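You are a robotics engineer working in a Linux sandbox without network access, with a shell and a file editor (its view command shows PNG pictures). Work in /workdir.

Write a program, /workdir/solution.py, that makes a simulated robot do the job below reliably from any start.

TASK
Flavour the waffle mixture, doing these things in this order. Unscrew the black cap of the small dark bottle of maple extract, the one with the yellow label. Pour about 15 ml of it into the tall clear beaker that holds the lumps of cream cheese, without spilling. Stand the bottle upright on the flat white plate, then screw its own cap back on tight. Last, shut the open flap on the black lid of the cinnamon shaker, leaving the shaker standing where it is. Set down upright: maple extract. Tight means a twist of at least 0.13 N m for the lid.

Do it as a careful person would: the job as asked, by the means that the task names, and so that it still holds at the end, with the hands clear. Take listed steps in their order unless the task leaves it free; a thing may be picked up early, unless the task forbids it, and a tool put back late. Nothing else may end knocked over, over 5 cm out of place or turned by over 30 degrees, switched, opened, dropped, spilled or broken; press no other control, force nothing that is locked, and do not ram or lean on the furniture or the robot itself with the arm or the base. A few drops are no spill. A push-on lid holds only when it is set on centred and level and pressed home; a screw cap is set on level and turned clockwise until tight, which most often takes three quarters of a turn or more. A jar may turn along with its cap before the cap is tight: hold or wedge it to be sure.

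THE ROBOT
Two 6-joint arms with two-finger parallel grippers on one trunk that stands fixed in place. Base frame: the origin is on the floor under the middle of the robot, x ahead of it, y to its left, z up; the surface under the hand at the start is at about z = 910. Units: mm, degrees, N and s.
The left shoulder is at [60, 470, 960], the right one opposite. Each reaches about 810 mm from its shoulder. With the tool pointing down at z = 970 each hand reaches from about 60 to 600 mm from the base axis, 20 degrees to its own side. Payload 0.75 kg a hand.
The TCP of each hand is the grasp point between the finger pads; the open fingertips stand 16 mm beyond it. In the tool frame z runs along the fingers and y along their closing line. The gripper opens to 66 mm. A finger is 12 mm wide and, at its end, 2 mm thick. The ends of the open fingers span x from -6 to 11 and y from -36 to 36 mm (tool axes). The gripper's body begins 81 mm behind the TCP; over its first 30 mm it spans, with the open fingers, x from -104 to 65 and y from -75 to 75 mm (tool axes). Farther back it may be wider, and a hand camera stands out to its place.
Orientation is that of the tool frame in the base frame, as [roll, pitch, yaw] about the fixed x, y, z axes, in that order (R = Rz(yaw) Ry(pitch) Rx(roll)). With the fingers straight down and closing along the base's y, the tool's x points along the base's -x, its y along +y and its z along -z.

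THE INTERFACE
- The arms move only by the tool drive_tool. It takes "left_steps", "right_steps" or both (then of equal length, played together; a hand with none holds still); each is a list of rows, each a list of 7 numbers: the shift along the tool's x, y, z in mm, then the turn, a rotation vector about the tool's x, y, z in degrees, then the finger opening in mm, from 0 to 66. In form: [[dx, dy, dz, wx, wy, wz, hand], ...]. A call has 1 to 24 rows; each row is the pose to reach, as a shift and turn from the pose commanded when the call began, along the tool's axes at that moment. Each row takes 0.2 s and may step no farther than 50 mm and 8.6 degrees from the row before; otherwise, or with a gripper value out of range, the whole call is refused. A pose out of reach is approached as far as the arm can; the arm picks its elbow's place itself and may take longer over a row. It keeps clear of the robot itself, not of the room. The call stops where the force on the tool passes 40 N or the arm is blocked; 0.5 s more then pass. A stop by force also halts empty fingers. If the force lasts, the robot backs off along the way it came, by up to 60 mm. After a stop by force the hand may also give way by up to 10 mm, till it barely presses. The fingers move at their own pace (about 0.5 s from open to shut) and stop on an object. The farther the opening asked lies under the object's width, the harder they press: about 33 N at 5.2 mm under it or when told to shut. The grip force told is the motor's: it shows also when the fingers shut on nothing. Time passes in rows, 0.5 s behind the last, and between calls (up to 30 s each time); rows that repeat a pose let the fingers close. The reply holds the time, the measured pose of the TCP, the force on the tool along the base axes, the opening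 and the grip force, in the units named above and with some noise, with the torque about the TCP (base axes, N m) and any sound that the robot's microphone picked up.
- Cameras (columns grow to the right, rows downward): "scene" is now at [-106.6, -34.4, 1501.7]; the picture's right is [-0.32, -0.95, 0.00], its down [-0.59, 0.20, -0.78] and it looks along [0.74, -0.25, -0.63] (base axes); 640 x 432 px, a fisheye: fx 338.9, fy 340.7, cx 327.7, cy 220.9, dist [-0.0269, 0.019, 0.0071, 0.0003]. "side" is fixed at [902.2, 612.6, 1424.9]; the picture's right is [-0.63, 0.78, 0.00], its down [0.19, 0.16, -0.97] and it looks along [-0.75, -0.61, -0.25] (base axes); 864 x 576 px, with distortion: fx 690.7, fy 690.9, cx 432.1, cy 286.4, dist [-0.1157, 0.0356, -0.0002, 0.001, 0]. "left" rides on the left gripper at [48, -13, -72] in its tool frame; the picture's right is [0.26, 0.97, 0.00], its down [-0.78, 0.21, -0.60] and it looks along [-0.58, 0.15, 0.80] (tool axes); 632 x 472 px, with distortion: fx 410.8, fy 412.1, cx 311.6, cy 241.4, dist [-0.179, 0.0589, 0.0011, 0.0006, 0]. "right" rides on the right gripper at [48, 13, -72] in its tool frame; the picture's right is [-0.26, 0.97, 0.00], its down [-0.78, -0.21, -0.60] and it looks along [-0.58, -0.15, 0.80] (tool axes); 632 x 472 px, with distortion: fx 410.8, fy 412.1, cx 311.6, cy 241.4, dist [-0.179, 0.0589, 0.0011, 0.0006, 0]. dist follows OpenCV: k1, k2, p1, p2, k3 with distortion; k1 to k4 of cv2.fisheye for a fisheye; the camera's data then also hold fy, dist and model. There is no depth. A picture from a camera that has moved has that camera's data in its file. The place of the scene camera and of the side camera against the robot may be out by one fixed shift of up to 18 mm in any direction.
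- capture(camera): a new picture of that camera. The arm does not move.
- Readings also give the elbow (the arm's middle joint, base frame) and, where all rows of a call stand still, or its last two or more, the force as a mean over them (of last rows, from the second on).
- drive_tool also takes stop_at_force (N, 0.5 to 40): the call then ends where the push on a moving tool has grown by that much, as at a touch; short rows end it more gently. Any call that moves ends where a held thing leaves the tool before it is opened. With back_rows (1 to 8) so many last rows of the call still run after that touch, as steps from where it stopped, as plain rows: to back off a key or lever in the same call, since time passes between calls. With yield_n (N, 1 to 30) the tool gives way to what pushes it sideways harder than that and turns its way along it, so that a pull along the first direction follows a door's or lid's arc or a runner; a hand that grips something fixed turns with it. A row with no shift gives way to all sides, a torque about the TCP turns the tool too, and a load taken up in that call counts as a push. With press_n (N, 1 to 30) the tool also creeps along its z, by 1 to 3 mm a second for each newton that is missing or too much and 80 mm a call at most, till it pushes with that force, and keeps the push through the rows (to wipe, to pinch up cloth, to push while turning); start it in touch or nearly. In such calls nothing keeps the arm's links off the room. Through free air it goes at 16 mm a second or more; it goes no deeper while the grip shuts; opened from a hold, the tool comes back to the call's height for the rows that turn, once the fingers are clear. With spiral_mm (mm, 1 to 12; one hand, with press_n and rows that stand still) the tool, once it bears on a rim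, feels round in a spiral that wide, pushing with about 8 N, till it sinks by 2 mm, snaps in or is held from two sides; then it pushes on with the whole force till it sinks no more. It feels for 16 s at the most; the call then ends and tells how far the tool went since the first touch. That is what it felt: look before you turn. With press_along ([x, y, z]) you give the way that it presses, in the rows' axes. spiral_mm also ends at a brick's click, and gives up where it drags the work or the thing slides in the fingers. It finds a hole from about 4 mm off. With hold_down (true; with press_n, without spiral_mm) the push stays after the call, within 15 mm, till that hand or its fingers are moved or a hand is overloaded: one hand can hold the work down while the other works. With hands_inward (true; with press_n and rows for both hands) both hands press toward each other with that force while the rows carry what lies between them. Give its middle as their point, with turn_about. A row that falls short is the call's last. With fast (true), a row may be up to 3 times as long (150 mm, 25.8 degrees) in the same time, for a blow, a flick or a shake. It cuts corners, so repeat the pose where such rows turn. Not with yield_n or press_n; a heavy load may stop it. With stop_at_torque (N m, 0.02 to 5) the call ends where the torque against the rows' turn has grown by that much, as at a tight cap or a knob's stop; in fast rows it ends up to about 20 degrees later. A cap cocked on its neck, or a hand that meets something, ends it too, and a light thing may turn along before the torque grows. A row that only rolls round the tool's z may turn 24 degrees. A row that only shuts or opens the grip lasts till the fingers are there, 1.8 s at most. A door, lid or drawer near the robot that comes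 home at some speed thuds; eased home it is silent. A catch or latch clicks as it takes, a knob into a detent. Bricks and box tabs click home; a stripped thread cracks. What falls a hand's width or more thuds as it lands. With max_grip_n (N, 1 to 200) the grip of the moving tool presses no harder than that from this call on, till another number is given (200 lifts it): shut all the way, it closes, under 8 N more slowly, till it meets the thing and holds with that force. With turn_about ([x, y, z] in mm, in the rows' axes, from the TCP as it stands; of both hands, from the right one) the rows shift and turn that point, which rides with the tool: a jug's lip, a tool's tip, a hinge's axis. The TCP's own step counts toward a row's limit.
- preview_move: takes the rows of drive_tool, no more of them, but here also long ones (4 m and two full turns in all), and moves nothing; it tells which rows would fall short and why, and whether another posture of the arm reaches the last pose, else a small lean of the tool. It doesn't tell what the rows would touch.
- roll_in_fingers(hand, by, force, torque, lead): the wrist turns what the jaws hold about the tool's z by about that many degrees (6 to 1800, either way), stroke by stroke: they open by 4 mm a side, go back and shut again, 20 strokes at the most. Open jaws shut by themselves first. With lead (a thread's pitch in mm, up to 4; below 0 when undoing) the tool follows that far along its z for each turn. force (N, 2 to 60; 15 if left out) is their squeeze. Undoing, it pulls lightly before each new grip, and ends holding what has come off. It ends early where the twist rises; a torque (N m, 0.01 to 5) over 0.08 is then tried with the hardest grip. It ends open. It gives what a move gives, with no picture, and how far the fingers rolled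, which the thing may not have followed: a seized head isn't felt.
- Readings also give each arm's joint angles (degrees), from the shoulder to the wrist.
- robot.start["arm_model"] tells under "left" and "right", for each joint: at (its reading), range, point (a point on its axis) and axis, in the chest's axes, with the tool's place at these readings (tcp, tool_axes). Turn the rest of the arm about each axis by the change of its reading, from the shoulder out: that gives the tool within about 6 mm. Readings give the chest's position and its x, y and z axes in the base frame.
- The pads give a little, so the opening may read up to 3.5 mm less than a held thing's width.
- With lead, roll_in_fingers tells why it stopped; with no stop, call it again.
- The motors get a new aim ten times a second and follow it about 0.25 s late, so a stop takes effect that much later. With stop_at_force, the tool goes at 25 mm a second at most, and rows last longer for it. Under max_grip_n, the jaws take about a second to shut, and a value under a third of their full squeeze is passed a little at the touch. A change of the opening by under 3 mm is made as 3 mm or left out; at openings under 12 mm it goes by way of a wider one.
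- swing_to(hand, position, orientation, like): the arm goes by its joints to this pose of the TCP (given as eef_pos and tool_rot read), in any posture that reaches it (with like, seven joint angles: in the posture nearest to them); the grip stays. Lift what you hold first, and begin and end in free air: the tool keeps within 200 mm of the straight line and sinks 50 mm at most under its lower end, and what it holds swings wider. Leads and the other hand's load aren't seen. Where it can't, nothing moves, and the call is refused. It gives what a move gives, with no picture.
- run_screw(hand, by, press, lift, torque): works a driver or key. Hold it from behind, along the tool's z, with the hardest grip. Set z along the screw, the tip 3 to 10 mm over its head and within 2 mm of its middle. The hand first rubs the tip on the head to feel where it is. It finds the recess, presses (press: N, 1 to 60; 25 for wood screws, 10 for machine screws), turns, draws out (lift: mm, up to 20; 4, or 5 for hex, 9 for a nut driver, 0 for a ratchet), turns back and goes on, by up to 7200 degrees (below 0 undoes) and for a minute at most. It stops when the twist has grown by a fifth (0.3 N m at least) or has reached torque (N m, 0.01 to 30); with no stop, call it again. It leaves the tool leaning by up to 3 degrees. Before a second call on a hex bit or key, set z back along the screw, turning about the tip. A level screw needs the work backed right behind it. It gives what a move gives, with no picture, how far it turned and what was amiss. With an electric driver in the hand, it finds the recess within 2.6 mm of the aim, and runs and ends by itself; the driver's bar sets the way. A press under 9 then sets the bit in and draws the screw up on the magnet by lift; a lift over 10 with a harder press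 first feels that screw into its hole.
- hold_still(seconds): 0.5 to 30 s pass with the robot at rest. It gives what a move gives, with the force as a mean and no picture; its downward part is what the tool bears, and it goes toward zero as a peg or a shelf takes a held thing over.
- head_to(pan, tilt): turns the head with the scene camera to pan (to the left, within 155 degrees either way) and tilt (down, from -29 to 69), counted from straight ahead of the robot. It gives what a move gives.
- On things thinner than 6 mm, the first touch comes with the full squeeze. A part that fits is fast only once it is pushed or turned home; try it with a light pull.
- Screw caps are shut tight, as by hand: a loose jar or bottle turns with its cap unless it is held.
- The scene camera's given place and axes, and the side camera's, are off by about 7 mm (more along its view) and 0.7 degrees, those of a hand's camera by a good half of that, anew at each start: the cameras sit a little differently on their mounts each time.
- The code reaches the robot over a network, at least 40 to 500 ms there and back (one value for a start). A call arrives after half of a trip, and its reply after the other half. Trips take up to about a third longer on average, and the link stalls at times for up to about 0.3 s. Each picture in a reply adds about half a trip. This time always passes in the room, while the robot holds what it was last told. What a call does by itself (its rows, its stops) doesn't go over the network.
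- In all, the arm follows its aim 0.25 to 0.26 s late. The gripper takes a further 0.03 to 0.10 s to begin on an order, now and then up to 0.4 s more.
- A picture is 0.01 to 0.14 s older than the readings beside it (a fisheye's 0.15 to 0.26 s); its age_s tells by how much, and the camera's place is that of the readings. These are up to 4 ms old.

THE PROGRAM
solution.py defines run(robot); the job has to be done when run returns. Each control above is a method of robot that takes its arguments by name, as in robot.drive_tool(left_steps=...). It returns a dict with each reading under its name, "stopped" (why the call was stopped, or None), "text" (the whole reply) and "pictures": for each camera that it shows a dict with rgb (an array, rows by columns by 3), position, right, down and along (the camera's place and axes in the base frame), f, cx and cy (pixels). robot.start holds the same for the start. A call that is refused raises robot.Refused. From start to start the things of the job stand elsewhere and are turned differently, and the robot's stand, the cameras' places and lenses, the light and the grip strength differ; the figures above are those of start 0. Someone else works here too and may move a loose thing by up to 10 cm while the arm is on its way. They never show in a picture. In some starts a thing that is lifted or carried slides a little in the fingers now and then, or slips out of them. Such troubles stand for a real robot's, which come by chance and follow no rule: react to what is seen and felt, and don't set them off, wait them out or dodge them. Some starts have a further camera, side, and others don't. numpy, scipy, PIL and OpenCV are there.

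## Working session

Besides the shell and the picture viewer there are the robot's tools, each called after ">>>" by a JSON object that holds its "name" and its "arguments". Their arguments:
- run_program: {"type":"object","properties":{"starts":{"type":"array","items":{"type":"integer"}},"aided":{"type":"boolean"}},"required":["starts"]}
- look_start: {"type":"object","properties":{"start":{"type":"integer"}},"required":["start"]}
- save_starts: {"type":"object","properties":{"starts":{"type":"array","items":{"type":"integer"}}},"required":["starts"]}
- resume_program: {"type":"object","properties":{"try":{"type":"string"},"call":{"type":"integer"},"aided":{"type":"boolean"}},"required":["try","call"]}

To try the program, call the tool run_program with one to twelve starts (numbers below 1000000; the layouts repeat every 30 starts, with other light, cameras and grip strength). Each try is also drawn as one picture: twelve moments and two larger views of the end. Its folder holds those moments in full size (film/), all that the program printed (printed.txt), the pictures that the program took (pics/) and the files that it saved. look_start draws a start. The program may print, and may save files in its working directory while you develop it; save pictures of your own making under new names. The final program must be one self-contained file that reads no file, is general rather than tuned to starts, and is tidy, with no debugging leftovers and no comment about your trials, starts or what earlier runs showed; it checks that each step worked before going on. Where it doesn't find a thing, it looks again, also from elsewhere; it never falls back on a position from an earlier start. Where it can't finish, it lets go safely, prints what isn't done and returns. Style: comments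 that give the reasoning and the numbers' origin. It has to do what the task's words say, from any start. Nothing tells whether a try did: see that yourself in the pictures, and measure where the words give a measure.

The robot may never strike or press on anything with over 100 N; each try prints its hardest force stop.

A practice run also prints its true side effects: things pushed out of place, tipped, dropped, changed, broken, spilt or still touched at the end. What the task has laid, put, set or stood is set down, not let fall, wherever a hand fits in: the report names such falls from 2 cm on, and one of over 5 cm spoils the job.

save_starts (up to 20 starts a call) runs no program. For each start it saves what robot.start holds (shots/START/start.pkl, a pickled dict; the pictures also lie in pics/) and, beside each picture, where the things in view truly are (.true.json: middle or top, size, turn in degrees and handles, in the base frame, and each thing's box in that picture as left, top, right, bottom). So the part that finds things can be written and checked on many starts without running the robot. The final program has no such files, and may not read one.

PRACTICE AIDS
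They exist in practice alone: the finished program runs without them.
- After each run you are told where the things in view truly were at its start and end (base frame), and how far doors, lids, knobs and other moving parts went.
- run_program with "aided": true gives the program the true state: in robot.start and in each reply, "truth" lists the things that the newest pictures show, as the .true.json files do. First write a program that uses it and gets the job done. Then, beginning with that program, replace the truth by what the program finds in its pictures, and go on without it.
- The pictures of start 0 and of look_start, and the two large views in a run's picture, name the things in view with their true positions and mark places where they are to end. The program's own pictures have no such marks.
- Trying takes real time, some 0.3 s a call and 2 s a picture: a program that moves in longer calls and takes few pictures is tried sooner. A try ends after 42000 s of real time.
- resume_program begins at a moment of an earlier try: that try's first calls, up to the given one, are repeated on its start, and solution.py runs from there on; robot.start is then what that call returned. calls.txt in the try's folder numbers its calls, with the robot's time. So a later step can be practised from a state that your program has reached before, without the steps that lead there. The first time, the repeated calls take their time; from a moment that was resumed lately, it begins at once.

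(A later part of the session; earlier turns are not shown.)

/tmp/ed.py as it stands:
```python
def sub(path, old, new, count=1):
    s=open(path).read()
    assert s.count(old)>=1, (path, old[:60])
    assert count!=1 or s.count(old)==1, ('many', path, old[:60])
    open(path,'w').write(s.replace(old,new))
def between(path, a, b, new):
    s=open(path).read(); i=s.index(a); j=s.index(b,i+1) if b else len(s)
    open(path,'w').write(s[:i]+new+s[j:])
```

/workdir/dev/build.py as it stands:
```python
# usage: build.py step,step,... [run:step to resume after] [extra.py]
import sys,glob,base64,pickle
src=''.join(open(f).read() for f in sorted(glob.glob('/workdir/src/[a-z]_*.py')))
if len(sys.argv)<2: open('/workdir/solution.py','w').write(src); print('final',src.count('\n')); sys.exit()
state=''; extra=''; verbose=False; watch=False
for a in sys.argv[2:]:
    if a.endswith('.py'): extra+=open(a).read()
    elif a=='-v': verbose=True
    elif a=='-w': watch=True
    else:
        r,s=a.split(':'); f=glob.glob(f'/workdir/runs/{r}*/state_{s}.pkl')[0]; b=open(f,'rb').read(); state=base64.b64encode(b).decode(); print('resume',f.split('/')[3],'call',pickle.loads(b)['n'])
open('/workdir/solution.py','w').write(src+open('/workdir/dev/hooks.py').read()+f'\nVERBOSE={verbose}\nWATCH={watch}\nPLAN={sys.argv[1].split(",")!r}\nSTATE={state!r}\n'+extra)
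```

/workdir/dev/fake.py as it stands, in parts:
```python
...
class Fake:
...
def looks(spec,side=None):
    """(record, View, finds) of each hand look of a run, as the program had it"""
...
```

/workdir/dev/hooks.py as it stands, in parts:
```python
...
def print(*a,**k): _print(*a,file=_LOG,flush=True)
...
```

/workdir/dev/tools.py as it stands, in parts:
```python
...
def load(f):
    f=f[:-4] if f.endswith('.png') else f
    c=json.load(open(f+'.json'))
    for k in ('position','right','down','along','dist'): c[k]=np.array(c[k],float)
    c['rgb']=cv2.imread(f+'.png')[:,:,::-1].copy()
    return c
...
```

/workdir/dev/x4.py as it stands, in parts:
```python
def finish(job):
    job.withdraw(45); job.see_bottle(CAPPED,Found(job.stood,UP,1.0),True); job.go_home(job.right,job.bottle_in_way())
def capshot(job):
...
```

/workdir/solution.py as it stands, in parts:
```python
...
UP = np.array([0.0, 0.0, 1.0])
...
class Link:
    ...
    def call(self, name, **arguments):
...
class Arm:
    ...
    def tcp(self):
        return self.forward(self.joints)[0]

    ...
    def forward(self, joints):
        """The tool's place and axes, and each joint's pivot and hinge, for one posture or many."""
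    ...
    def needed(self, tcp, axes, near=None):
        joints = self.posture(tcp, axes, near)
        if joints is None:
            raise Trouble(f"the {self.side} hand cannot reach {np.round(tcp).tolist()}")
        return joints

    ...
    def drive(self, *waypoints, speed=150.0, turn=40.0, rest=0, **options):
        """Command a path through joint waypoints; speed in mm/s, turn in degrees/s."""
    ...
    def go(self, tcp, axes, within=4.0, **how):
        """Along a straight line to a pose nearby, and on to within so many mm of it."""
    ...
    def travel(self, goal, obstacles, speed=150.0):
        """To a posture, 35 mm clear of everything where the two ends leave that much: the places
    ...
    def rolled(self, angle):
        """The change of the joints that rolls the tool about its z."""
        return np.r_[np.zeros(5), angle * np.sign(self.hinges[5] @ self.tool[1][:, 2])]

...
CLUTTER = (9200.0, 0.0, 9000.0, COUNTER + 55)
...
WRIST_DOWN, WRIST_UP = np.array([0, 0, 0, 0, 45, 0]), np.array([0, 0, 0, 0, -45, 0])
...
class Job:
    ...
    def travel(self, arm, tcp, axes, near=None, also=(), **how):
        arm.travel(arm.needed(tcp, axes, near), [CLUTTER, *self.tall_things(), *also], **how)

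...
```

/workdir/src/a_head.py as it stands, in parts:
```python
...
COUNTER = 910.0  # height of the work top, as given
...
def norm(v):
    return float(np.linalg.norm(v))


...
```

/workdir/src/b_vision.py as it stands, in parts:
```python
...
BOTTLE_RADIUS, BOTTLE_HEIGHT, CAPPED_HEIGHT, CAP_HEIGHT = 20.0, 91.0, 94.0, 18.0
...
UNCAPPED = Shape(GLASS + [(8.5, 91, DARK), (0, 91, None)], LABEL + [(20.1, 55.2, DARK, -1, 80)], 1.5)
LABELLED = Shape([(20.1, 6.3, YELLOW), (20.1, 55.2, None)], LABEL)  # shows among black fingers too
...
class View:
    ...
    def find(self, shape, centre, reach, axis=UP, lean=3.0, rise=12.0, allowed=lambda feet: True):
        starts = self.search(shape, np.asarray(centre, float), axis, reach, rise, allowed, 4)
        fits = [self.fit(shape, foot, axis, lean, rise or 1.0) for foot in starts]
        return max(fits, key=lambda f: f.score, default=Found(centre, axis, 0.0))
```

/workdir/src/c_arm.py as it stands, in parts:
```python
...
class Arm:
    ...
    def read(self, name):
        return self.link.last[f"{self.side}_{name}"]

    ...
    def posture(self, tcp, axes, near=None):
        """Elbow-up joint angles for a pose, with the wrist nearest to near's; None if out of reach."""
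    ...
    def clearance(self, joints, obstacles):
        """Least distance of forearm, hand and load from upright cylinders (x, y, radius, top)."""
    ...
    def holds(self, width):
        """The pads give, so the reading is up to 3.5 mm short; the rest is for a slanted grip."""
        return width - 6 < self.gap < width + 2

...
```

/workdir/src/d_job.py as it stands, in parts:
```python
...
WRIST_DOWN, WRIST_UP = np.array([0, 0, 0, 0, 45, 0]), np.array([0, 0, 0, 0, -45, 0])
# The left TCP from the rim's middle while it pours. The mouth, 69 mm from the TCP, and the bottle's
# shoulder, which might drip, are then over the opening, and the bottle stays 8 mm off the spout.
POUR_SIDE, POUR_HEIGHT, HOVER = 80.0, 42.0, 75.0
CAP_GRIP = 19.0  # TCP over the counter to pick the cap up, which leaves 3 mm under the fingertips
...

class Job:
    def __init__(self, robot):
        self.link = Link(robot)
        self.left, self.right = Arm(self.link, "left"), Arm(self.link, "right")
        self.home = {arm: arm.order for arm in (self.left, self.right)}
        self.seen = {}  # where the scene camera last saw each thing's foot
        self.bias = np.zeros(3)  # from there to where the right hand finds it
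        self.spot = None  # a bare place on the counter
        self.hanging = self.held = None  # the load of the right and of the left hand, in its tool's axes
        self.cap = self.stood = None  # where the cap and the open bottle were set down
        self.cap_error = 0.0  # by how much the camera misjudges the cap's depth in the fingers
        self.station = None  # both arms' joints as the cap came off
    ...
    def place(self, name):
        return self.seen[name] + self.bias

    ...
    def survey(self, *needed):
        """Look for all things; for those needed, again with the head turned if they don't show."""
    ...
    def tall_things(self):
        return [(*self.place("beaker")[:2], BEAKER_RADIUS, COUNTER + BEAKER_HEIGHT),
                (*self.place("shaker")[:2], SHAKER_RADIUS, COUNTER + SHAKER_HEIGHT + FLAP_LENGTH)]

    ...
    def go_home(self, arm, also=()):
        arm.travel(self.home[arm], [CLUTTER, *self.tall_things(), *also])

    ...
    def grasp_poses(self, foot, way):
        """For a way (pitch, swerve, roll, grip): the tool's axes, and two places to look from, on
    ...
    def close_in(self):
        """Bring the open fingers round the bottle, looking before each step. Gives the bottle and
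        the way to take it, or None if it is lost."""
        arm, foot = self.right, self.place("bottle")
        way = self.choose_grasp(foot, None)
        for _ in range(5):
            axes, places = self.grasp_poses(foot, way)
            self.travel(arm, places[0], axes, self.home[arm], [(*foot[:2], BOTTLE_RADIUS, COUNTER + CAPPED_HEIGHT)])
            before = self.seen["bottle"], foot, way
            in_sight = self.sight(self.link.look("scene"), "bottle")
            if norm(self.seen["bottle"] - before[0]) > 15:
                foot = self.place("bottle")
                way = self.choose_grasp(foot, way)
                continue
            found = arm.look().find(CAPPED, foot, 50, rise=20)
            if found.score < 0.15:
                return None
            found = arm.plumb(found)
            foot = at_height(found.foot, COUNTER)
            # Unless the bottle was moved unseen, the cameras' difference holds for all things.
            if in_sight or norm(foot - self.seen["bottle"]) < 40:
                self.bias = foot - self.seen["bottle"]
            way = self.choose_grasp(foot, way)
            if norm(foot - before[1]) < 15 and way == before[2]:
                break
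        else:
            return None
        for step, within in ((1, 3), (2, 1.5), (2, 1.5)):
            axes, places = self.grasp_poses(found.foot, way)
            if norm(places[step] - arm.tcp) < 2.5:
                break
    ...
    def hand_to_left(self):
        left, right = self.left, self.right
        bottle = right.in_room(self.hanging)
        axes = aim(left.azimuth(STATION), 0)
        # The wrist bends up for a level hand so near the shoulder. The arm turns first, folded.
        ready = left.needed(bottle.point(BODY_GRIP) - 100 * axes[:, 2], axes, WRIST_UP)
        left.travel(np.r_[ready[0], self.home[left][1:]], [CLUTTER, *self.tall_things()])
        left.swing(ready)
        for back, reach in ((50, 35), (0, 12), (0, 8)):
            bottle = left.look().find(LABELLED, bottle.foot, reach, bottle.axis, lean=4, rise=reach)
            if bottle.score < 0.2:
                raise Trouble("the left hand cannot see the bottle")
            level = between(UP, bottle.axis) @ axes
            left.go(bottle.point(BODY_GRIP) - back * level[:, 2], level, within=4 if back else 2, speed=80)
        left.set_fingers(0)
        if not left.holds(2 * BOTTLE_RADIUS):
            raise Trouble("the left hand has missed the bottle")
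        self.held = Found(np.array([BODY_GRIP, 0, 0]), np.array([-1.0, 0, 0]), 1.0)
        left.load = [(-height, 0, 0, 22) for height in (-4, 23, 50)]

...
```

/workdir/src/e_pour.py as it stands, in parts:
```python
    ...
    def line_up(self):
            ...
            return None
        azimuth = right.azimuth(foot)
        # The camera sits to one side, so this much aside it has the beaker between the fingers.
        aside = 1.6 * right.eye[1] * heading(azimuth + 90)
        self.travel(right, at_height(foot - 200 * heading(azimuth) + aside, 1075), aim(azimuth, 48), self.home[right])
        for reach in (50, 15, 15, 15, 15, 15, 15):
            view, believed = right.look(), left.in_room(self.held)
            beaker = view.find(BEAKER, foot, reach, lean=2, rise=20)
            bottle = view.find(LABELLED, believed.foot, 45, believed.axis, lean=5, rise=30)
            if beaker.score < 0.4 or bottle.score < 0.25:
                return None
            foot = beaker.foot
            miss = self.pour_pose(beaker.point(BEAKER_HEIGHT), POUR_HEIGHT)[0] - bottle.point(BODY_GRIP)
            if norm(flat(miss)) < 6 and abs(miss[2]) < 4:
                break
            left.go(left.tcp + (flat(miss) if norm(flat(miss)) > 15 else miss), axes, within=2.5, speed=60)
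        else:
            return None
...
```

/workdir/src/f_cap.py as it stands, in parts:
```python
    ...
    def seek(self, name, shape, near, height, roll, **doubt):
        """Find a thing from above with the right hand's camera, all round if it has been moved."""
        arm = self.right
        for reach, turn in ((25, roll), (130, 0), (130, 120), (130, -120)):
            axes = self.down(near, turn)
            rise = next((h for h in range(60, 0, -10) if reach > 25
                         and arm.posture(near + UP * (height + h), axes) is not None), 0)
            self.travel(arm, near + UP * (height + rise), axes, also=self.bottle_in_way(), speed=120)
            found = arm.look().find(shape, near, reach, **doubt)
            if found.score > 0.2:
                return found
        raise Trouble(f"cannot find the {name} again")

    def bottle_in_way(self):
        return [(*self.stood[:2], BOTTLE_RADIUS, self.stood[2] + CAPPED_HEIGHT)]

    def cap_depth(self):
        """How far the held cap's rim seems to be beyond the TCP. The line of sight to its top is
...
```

```bash
cd /workdir && cat > /tmp/t.py <<'E'
exec(open('/workdir/dev/fake.py').read())
job=Job(Fake(10)); arm=job.right
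job.seen=dict(bottle=np.array([340.2,3.3,910]),beaker=np.array([439.3,-12.5,910]),plate=np.array([383.4,-199.9,910]),shaker=np.array([402.4,131.7,910]))
for bias in ([0,0,0],[28,-15,0],[32,-18,0]):
  job.bias=np.array(bias,float); foot=job.place('bottle'); print('bias',bias)
  for way in [(p,s,0,g) for g,ps in ((45,(62,50)),(90,(62,40))) for p in ps for s in (-60,-45,-30,-15,0,15)]:
    axes,pl=job.grasp_poses(foot,way); P=[arm.posture(p,axes,job.home[arm]) for p in pl]
    if all(j is not None for j in P): print(way,arm.clearance(np.array(P),job.tall_things()),[int(j[2]) for j in P],[int(j[4]) for j in P],[int(j[3]) for j in P])
E
python3 /tmp/t.py; python3 - <<'E'
import pickle,numpy as np
L=pickle.load(open('/workdir/runs/047_start40/looks.pkl','rb')); print(L[0]['tcp'],L[0]['eye'],L[0]['gap'])
E
```

```text
bias [0, 0, 0]
(62, -60, 0, 45) [82.4 30.8 -2.1 50.9] [63, 65, 66, 63] [83, 77, 72, 82] [-27, -27, -27, -26]
(62, -45, 0, 45) [80.1 29.8 -1.1 48.5] [77, 75, 74, 70] [71, 66, 61, 73] [-25, -25, -25, -23]
(62, -30, 0, 45) [75.6 27.9  0.8 38.9] [87, 83, 80, 76] [61, 57, 53, 65] [-20, -20, -20, -17]
(62, -15, 0, 45) [69.3 25.2  3.4 29.4] [93, 87, 84, 80] [54, 50, 47, 60] [-12, -11, -11, -9]
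(62, 0, 0, 45) [55.4 20.8  0.3 20.8] [95, 89, 85, 81] [51, 48, 45, 58] [0, 0, 0, 0]
(62, 15, 0, 45) [37.1  8.  -9.3 13.4] [93, 87, 84, 80] [54, 50, 47, 60] [12, 11, 11, 9]
(50, -60, 0, 45) [115.2  63.8  26.5  50.6] [73, 73, 73, 71] [78, 72, 67, 77] [-40, -40, -41, -39]
(50, -45, 0, 45) [109.7  61.3  25.5  48.3] [89, 86, 84, 81] [63, 58, 54, 64] [-40, -41, -41, -36]
(50, -30, 0, 45) [98.1 51.5 16.1 38.6] [101, 96, 91, 88] [49, 44, 41, 52] [-38, -37, -37, -30]
(50, -15, 0, 45) [83.8 39.2  7.2 29.2] [109, 101, 96, 92] [36, 32, 30, 43] [-26, -25, -25, -18]
(50, 0, 0, 45) [66.8 25.8  0.2 20.6] [111, 103, 97, 94] [30, 27, 25, 39] [0, 0, 0, 0]
(50, 15, 0, 45) [47.6 11.9 -6.6 14. ] [109, 101, 96, 92] [36, 32, 30, 43] [26, 25, 25, 18]
(62, -60, 0, 90) [105.6  56.2  10.4  50.9] [53, 57, 59, 52] [92, 85, 79, 91] [-27, -26, -26, -26]
(62, -45, 0, 90) [97.  55.5 11.1 48.5] [69, 68, 68, 61] [79, 74, 69, 81] [-24, -23, -23, -22]
(62, -30, 0, 90) [85.6 45.2 12.5 38.9] [79, 76, 74, 67] [69, 64, 60, 73] [-19, -18, -18, -16]
(62, -15, 0, 90) [71.6 33.4  7.4 29.4] [85, 81, 78, 71] [62, 58, 55, 68] [-11, -10, -10, -9]
(62, 0, 0, 90) [55.4 20.8  0.3 20.8] [87, 82, 79, 72] [60, 56, 52, 66] [0, 0, 0, 0]
(62, 15, 0, 90) [37.1  8.  -9.3 13.4] [85, 81, 78, 71] [62, 58, 55, 68] [11, 10, 10, 9]
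(40, -60, 0, 90) [125.9  75.2  35.   50.4] [73, 74, 73, 70] [82, 76, 71, 79] [-50, -51, -51, -49]
(40, -45, 0, 90) [117.4  66.3  25.4  48. ] [92, 89, 86, 81] [65, 60, 55, 64] [-52, -52, -53, -47]
(40, -30, 0, 90) [105.8  55.4  15.8  38.4] [106, 100, 94, 90] [48, 43, 39, 49] [-52, -51, -51, -41]
(40, -15, 0, 90) [91.2 42.9  7.  28.9] [114, 107, 100, 95] [30, 27, 24, 37] [-42, -41, -40, -27]
(40, 0, 0, 90) [73.9 29.1  0.  20.4] [117, 109, 102, 97] [20, 18, 16, 31] [0, 0, 0, 0]
(40, 15, 0, 90) [54.1 14.5 -5.5 13.9] [114, 107, 100, 95] [30, 27, 24, 37] [42, 41, 40, 27]
bias [28, -15, 0]
(62, -60, 0, 45) [82.6 30.9 -2.2 50.4] [62, 64, 65, 62] [84, 77, 72, 83] [-27, -27, -27, -26]
(62, -45, 0, 45) [80.8 30.1 -1.4 51.6] [76, 75, 74, 70] [72, 66, 62, 73] [-25, -25, -25, -23]
(62, -30, 0, 45) [76.8 28.4  0.3 42. ] [86, 82, 79, 75] [61, 57, 53, 65] [-20, -20, -19, -17]
(62, -15, 0, 45) [70.8 25.9  2.8 32.4] [92, 87, 83, 79] [54, 51, 47, 60] [-12, -11, -11, -9]
(62, 0, 0, 45) [59.1 22.6  1.7 23.6] [94, 88, 84, 80] [51, 48, 45, 58] [0, 0, 0, 0]
(62, 15, 0, 45) [41.3 10.9 -6.7 16.4] [92, 87, 83, 79] [54, 51, 47, 60] [12, 11, 11, 9]
(50, -60, 0, 45) [115.6  64.   26.6  50.2] [72, 73, 72, 70] [79, 73, 68, 77] [-40, -40, -41, -39]
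(50, -45, 0, 45) [111.8  62.   25.8  51.3] [89, 86, 83, 80] [63, 58, 54, 64] [-40, -40, -41, -36]
(50, -30, 0, 45) [100.9  54.   18.1  41.7] [101, 95, 90, 87] [49, 44, 41, 52] [-38, -37, -37, -30]
(50, -15, 0, 45) [87.2 42.   9.1 32.2] [108, 101, 95, 92] [36, 33, 30, 43] [-26, -25, -25, -18]
(50, 0, 0, 45) [70.7 28.8  1.5 23.4] [111, 103, 97, 93] [30, 27, 25, 39] [0, 0, 0, 0]
(50, 15, 0, 45) [52.  15.  -4.8 16.4] [108, 101, 95, 92] [36, 33, 30, 43] [26, 25, 25, 18]
(62, -60, 0, 90) [107.1  56.3  10.3  50.4] [52, 56, 58, 50] [92, 85, 79, 91] [-27, -26, -26, -26]
(62, -45, 0, 90) [99.1 55.7 10.9 51.6] [68, 67, 67, 60] [79, 74, 69, 82] [-24, -23, -23, -22]
(62, -30, 0, 90) [88.3 47.7 12.2 42. ] [78, 75, 73, 66] [69, 65, 60, 74] [-19, -18, -18, -16]
(62, -15, 0, 90) [74.9 36.1  9.3 32.4] [84, 80, 77, 70] [62, 58, 55, 69] [-11, -10, -10, -9]
(62, 0, 0, 90) [59.1 23.6  1.7 23.6] [86, 82, 78, 71] [60, 56, 53, 67] [0, 0, 0, 0]
(62, 15, 0, 90) [41.3 10.9 -6.7 16.4] [84, 80, 77, 70] [62, 58, 55, 69] [11, 10, 10, 9]
(40, -60, 0, 90) [127.3  76.9  37.   49.9] [72, 73, 73, 69] [82, 76, 71, 79] [-50, -51, -51, -49]
(40, -45, 0, 90) [119.6  68.4  27.5  51.1] [91, 88, 85, 81] [65, 60, 55, 64] [-52, -52, -52, -47]
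(40, -30, 0, 90) [108.6  58.   17.9  41.5] [105, 99, 94, 89] [48, 43, 39, 49] [-52, -51, -51, -41]
(40, -15, 0, 90) [94.7 45.8  8.9 31.9] [114, 106, 99, 95] [30, 27, 25, 37] [-42, -40, -40, -27]
(40, 0, 0, 90) [77.9 32.2  1.4 23.2] [117, 108, 101, 96] [20, 18, 17, 31] [0, 0, 0, 0]
(40, 15, 0, 90) [58.7 17.8 -3.5 16.3] [114, 106, 99, 95] [30, 27, 25, 37] [42, 40, 40, 27]
bias [32, -18, 0]
(62, -60, 0, 45) [82.7 30.9 -2.2 50.3] [62, 64, 65, 62] [84, 77, 72, 83] [-27, -27, -27, -26]
(62, -45, 0, 45) [80.9 30.2 -1.5 52. ] [76, 75, 74, 70] [72, 66, 62, 73] [-25, -25, -25, -23]
(62, -30, 0, 45) [77.  28.5  0.2 42.5] [86, 82, 79, 76] [61, 57, 53, 65] [-20, -20, -19, -17]
(62, -15, 0, 45) [71.1 26.   2.7 32.9] [92, 87, 83, 79] [54, 50, 47, 60] [-12, -11, -11, -9]
(62, 0, 0, 45) [59.7 22.7  1.9 24. ] [94, 88, 84, 80] [51, 48, 45, 58] [0, 0, 0, 0]
(62, 15, 0, 45) [41.9 11.3 -6.3 16.8] [92, 87, 83, 79] [54, 51, 47, 60] [12, 11, 11, 9]
(50, -60, 0, 45) [115.6  64.   26.7  50.1] [72, 73, 73, 70] [79, 73, 68, 77] [-40, -40, -41, -39]
(50, -45, 0, 45) [112.1  62.1  25.9  51.8] [89, 86, 83, 80] [63, 58, 54, 64] [-40, -40, -41, -36]
(50, -30, 0, 45) [101.4  54.4  18.5  42.2] [101, 95, 90, 88] [49, 44, 41, 52] [-38, -37, -37, -30]
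(50, -15, 0, 45) [87.7 42.4  9.4 32.6] [108, 101, 95, 92] [36, 33, 30, 43] [-26, -25, -25, -18]
(50, 0, 0, 45) [71.3 29.3  1.7 23.9] [111, 103, 97, 93] [30, 27, 25, 39] [0, 0, 0, 0]
(50, 15, 0, 45) [52.6 15.5 -4.5 16.8] [108, 101, 95, 92] [36, 33, 30, 43] [26, 25, 25, 18]
(62, -60, 0, 90) [107.3  56.3  10.3  50.3] [52, 56, 59, 51] [92, 85, 79, 91] [-27, -26, -26, -26]
(62, -45, 0, 90) [99.4 55.8 10.9 52. ] [68, 67, 67, 60] [79, 74, 69, 82] [-24, -23, -23, -22]
(62, -30, 0, 90) [88.7 48.  12.1 42.5] [78, 75, 74, 66] [69, 65, 60, 74] [-19, -18, -18, -16]
(62, -15, 0, 90) [75.4 36.5  9.6 32.9] [85, 80, 77, 70] [62, 58, 55, 69] [-11, -10, -10, -9]
(62, 0, 0, 90) [59.7 24.   1.9 24. ] [87, 82, 78, 71] [60, 56, 53, 67] [0, 0, 0, 0]
(62, 15, 0, 90) [41.9 11.3 -6.3 16.8] [85, 80, 77, 70] [62, 58, 55, 69] [11, 10, 10, 9]
(40, -60, 0, 90) [127.5  77.1  37.4  49.9] [72, 73, 73, 69] [82, 76, 71, 79] [-50, -51, -51, -49]
(40, -45, 0, 90) [119.9  68.8  27.9  51.6] [91, 88, 85, 81] [65, 60, 55, 64] [-52, -52, -52, -47]
(40, -30, 0, 90) [109.1  58.4  18.2  42. ] [105, 99, 94, 89] [48, 43, 39, 49] [-52, -51, -51, -41]
(40, -15, 0, 90) [95.2 46.2  9.1 32.4] [114, 106, 99, 95] [30, 27, 24, 37] [-42, -40, -40, -27]
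(40, 0, 0, 90) [78.5 32.7  1.6 23.7] [117, 108, 101, 96] [20, 18, 17, 31] [0, 0, 0, 0]
(40, 15, 0, 90) [59.4 18.3 -3.3 16.6] [114, 106, 99, 95] [30, 27, 24, 37] [42, 40, 40, 27]
[ 249.69973438    3.29848625 1004.4991803 ] [ 165.61157419   13.50990061 1029.84586359] 66.0
```

View /workdir/runs/047_start40/pics/008_right.png

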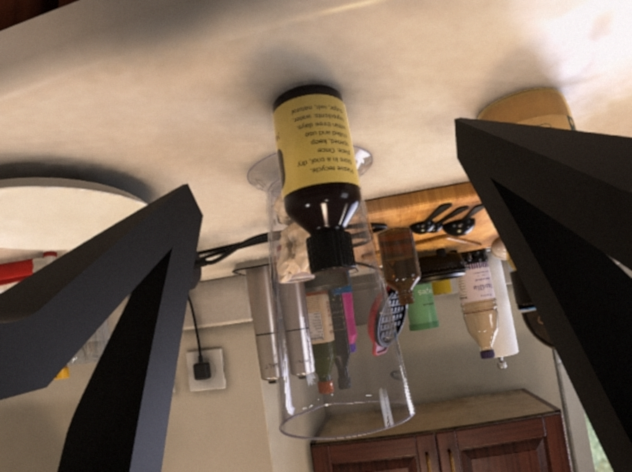

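```bash
cd /workdir && python3 - <<'E'
exec(open('/tmp/ed.py').read())
sub('src/e_pour.py','''view.find(LABELLED, believed.foot, 45, believed.axis, lean=5, rise=30)
            if beaker.score < 0.4 or bottle.score < 0.25:''','''view.find(UNCAPPED, believed.foot, 50, believed.axis, lean=5, rise=35)
            if beaker.score < 0.4 or bottle.score < 0.35:''')
sub('src/d_job.py','POUR_SIDE, POUR_HEIGHT, HOVER = 80.0,','POUR_SIDE, POUR_HEIGHT, HOVER = 84.0,')
between('src/d_job.py','# The left TCP from the rim','POUR_SIDE, POUR_H','''# The left TCP from the rim's middle while it pours. The mouth, 69 mm from the TCP, is then 15 mm
# short of the middle, as the stream curves onward, and the bottle stays 12 mm over the rim.
''')
sub('src/c_arm.py','''"""The pads give, so the reading is up to 3.5 mm short; the rest is for a slanted grip."""
        return width - 6 < self.gap < width + 2''','''"""The pads give, and the fingers bend round what lies deep between them."""
        return 0.78 * width < self.gap < width + 2''')
sub('src/d_job.py','((50, 35), (0, 12), (0, 8))','((50, 50), (0, 12), (0, 8))')
sub('src/d_job.py','''            # Unless the bottle was moved unseen, the cameras' difference holds for all things.
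            if in_sight or norm(foot - self.seen["bottle"]) < 40:
                self.bias = foot - self.seen["bottle"]
''','''            if not in_sight and norm(foot - before[1]) > 20:  # it may have been moved behind the hand
                self.go_home(arm, capped_at(foot))
                self.survey("bottle")
            self.bias = foot - self.seen["bottle"]  # the cameras' difference holds for all things
''')
sub('src/d_job.py','self.home[arm], [(*foot[:2], BOTTLE_RADIUS, COUNTER + CAPPED_HEIGHT)])','self.home[arm], capped_at(foot))')
sub('src/d_job.py','''

class Job:
''','''

def capped_at(foot):
    """The standing bottle as an obstacle."""
    return [(*foot[:2], BOTTLE_RADIUS, foot[2] + CAPPED_HEIGHT)]


class Job:
''')
sub('src/f_cap.py','''    def bottle_in_way(self):
        return [(*self.stood[:2], BOTTLE_RADIUS, self.stood[2] + CAPPED_HEIGHT)]

''','')
sub('src/f_cap.py','self.bottle_in_way()','capped_at(self.stood)',0)
sub('dev/hooks.py','job.bottle_in_way()','capped_at(job.stood)')
E
python3 dev/sum.py 47 | sed 's/([0-9,.-]*) | //g' | cut -c1-460; for s in 31 32 33 35 36 37 38 41; do echo $s; awk '/  tip /{t=$6; tt=$(NF-3)} /band/{printf "%s/%s:%s,%s ", t,tt,$3 $4,$(NF-2)} END{print ""}' runs/047_start$s/log.txt | tr -d '[' | sed 's/[0-9.]*\/t[0-9]*:0.0.,0.0 //g'; done
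```

```text
047_start30 | slid-0.8 | stood 911.5 | slid1.5 | slid-1.4 | hc16.0 | FAIL unscrew [('unscrew', 1098), ('check_hold', 763)] <run_path>.Slipped: the left hand has lost what it held | landings None | low {'CAPPED': 0.37, 'LABELLED': 0.6} | == hand_to_left call 76 t 134.6 real 41 
047_start31 | slid-0.2 | stood 908.2 | slid-4.3 | slid1.3 | hc16.0 | stood 909.7 | slid-3.8 | stood 920.2 | hc15.6 | sd19.4 | sd19.0 | hc15.2 | true13.8 | mouth err [ 1.2 -0.6] | > 313 heard: click | landings 1 | low {'CAPPED': 0.37, 'LABELLED': 0.5, 'BEAKER': 0.76, 'UNCAPPED': 0.3, 'PLATE_RIM': 0.63, 'CAP': 0.78, 'CAP_TOP': 0.44, 'LID': 0.93} | == shut_flap call 317 t 547.9 real 83 ma
047_start32 | slid-0.0 | stood 905.1 | slid0.3 | slid6.3 | hc16.0 | stood 909.7 | slid-2.9 | stood 921.9 | hc14.9 | sd17.3 | sd19.7 | hc17.3 | true16.7 | mouth err [ 0.3 -1.5] | > 311 heard: click | landings 2 | low {'CAPPED': 0.43, 'LABELLED': 0.58, 'BEAKER': 0.87, 'UNCAPPED': 0.37, 'PLATE_RIM': 0.68, 'CAP': 0.77, 'CAP_TOP': 0.39, 'LID': 0.98} | == shut_flap call 317 t 475.4 real 67 ma
047_start33 | slid-0.4 | stood 913.0 | slid-4.0 | slid-0.5 | hc16.0 | stood 910.1 | slid-4.2 | stood 920.7 | hc16.9 | sd19.5 | sd19.5 | hc16.9 | true17.2 | mouth err [ 3.  -1.1] | > 323 heard: click | landings 1 | low {'CAPPED': 0.37, 'LABELLED': 0.59, 'BEAKER': 0.76, 'UNCAPPED': 0.38, 'PLATE_RIM': 0.69, 'CAP': 0.73, 'CAP_TOP': 0.19, 'LID': 0.99} | == shut_flap call 326 t 537.8 real 56 ma
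047_start34 | slid1.2 | slid-5.1 | hc16.0 | stood 909.3 | slid-3.0 | stood 919.2 | hc15.4 | sd17.2 | sd19.6 | hc17.8 | true15.4 | mouth err [ 1.7 -1.1] | > 311 heard: click | landings 2 | low {'CAPPED': 0.37, 'LABELLED': 0.54, 'BEAKER': 0.65, 'UNCAPPED': 0.36, 'PLATE_RIM': 0.68, 'CAP': 0.75, 'CAP_TOP': 0.35, 'LID': 0.99} | == shut_flap call 314 t 429.8 real 53 ma
047_start35 | slid-4.3 | slid0.2 | hc16.0 | stood 910.8 | slid-2.1 | stood 922.6 | hc17.2 | sd18.3 | sd20.2 | hc19.2 | true18.3 | mouth err [0.1 0.4] | STOP 252 stopped in row 5 (right hand): the force on the tool passed its limit at 40 N (the readings are from after the stop); the commanded pose is n | > 282 heard: click | landings 1 | low {'CAPPED': 0.34, 'LABELLED': 0.5, 'BEAKER': 0.84, 'UNCAPPED': 0.36, 'PLATE_RIM': 0.66, 'CAP': 0.76, 'CAP_TOP': 0.36, 
047_start36 | slid0.8 | slid-3.8 | hc16.0 | stood 910.1 | slid-3.7 | stood 919.6 | hc19.0 | sd19.3 | sd21.4 | hc21.1 | sd21.5 | hc21.1 | true19.6 | mouth err [ 1.7 -1.1] | > 392 heard: click | landings 9 | low {'CAPPED': 0.33, 'LABELLED': 0.47, 'BEAKER': 0.86, 'UNCAPPED': 0.35, 'PLATE_RIM': 0.68, 'CAP': 0.77, 'CAP_TOP': 0.73, 'LID': 0.98} | == shut_flap call 395 t 499.8 real 52 ma
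047_start37 | slid-3.4 | slid0.2 | hc16.0 | stood 910.9 | slid-3.1 | stood 920.8 | hc16.2 | sd18.1 | sd19.8 | hc17.9 | true16.4 | mouth err [ 1.2 -1. ] | > 267 heard: click | landings 1 | low {'CAPPED': 0.39, 'LABELLED': 0.38, 'BEAKER': 0.9, 'UNCAPPED': 0.34, 'PLATE_RIM': 0.73, 'CAP': 0.75, 'CAP_TOP': 0.31, 'LID': 0.99} | == shut_flap call 270 t 464.0 real 101 m
047_start38 | slid-0.0 | stood 904.7 | slid1.5 | slid-1.7 | hc16.0 | stood 909.4 | slid-5.1 | stood 921.8 | hc16.8 | sd20.0 | sd22.7 | hc19.5 | true18.5 | mouth err [ 2.3 -0.9] | STOP 344 stopped in row 1 (right hand): the force on the tool passed its limit at 40 N (the readings are from after the stop); the commanded pose is n | > 375 heard: click | landings 4 | low {'CAPPED': 0.38, 'LABELLED': 0.53, 'BEAKER': 0.73, 'UNCAPPED': 0.38, 'PLATE_RIM': 0.65, 'C
047_start39 | slid0.8 | stood 907.3 | slid-5.3 | slid4.1 | hc16.0 | stood 909.1 | slid-5.9 | stood 920.8 | hc16.7 | sd17.4 | sd20.9 | hc20.3 | true17.7 | mouth err [ 0.4 -2. ] | > 349 heard: click | landings 2 | low {'CAPPED': 0.36, 'LABELLED': 0.51, 'BEAKER': 0.81, 'UNCAPPED': 0.39, 'PLATE_RIM': 0.76, 'CAP': 0.79, 'CAP_TOP': 0.36, 'LID': 0.99} | == shut_flap call 352 t 492.0 real 46 ma
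047_start40 | FAIL fetch_bottle [('fetch_bottle', 1047), ('pick_bottle', 968), ('close_in', 927), ('_cg2', 1669), ('choose_grasp', 902)] <run_path>.Trouble: no room | landings None | low {'CAPPED': 0.69} | 
047_start41 | slid-0.1 | stood 904.8 | slid-4.2 | slid-0.9 | hc16.0 | stood 910.0 | slid-2.9 | stood 922.3 | hc16.8 | sd18.6 | sd18.5 | hc16.7 | true16.3 | mouth err [-0.5  0.4] | STOP 349 stopped in row 1 (right hand): the force on the tool passed its limit at 40 N (the readings are from after the stop); the commanded pose is n | > 384 heard: click | landings 5 | low {'CAPPED': 0.38, 'LABELLED': 0.64, 'BEAKER': 0.9, 'UNCAPPED': 0.34, 'PLATE_RIM': 0.66, 'C
31
80.2/t83:0.0.,0.7 81.9/t85:0.0.,1.6 84.1/t87:0.0.,2.8 85.0/t88:4.26.2,6.6 86.0/t89:5.86.8,7.4 
32
77.8/t74:0.0.,0.2 80.6/t77:0.0.,0.9 81.9/t78:0.0.,1.1 84.0/t80:0.2.5,4.1 85.1/t81:0.1.,5.3 86.0/t82:3.24.8,6.1 87.0/t83:5.7.,7.2 
33
75.2/t75:0.0.,0.1 77.8/t78:0.0.,1.0 79.7/t79:0.0.,1.5 81.5/t81:0.0.,4.2 82.3/t82:1.54.,5.4 83.6/t83:4.86.,7.2 84.5/t84:6.27.,7.7 
35
80.4/t82:0.0.,0.2 83.0/t85:0.1.2,3.2 84.0/t86:0.0.,2.1 85.0/t87:1.83.5,5.4 86.1/t88:2.25.8,6.1 87.1/t89:5.55.9,6.9 88.3/t90:6.27.1,7.9 
36
75.3/t77:0.0.,0.2 78.1/t80:0.0.,1.0 79.6/t81:0.0.,1.0 81.5/t83:0.0.,1.9 82.7/t84:0.1.,5.1 83.4/t85:5.56.8,7.4 84.6/t86:2.86.9,6.7 
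37
78.2/t83:0.0.,0.9 79.5/t85:0.0.,1.3 81.5/t86:0.0.,1.8 82.3/t87:3.86.5,6.8 83.1/t88:6.7.,7.3 
38
72.5/t76:0.0.,0.6 74.5/t78:0.0.,1.6 76.1/t79:0.0.2,2.2 77.3/t81:0.21.6,3.3 78.2/t82:3.55.8,6.3 79.3/t83:5.27.1,7.7 
41
75.4/t80:0.0.,0.2 78.2/t82:0.0.,1.2 79.7/t84:0.0.9,2.9 80.7/t85:3.55.,6.3 81.9/t86:7.7.2,8.0 Traceback (most recent call last):
  File "<stdin>", line 39, in <module>
  File "<string>", line 3, in sub
AssertionError: ('dev/hooks.py', 'job.bottle_in_way()')
```

```bash
cd /workdir && grep -n bottle_in_way dev/*.py src/*.py; sed -i 's/job.bottle_in_way()/capped_at(job.stood)/' dev/x4.py; cat > dev/x5.py <<'E'

def dump(job):
    left=job.left
    if left.tcp[0]>250:
        job.go_home(job.right)
        left.travel(left.needed(left.forward(job.station[left])[0]+UP*110,left.forward(job.station[left])[1],WRIST_UP),[CLUTTER,*job.tall_things()])
    else: left.go(left.tcp+110*UP,left.axes,within=10)
    left.drive(left.order+left.rolled(160),turn=60); job.link.call('hold_still',seconds=6)
E
cat dev/x4.py dev/x5.py > dev/x6.py; python3 dev/build.py fetch_bottle,hand_to_left,unscrew,park_cap,pour,dump dev/x6.py && python3 -c "import ast;ast.parse(open('solution.py').read())"
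```

```text
dev/x4.py:2:    job.withdraw(45); job.see_bottle(CAPPED,Found(job.stood,UP,1.0),True); job.go_home(job.right,job.bottle_in_way())
```

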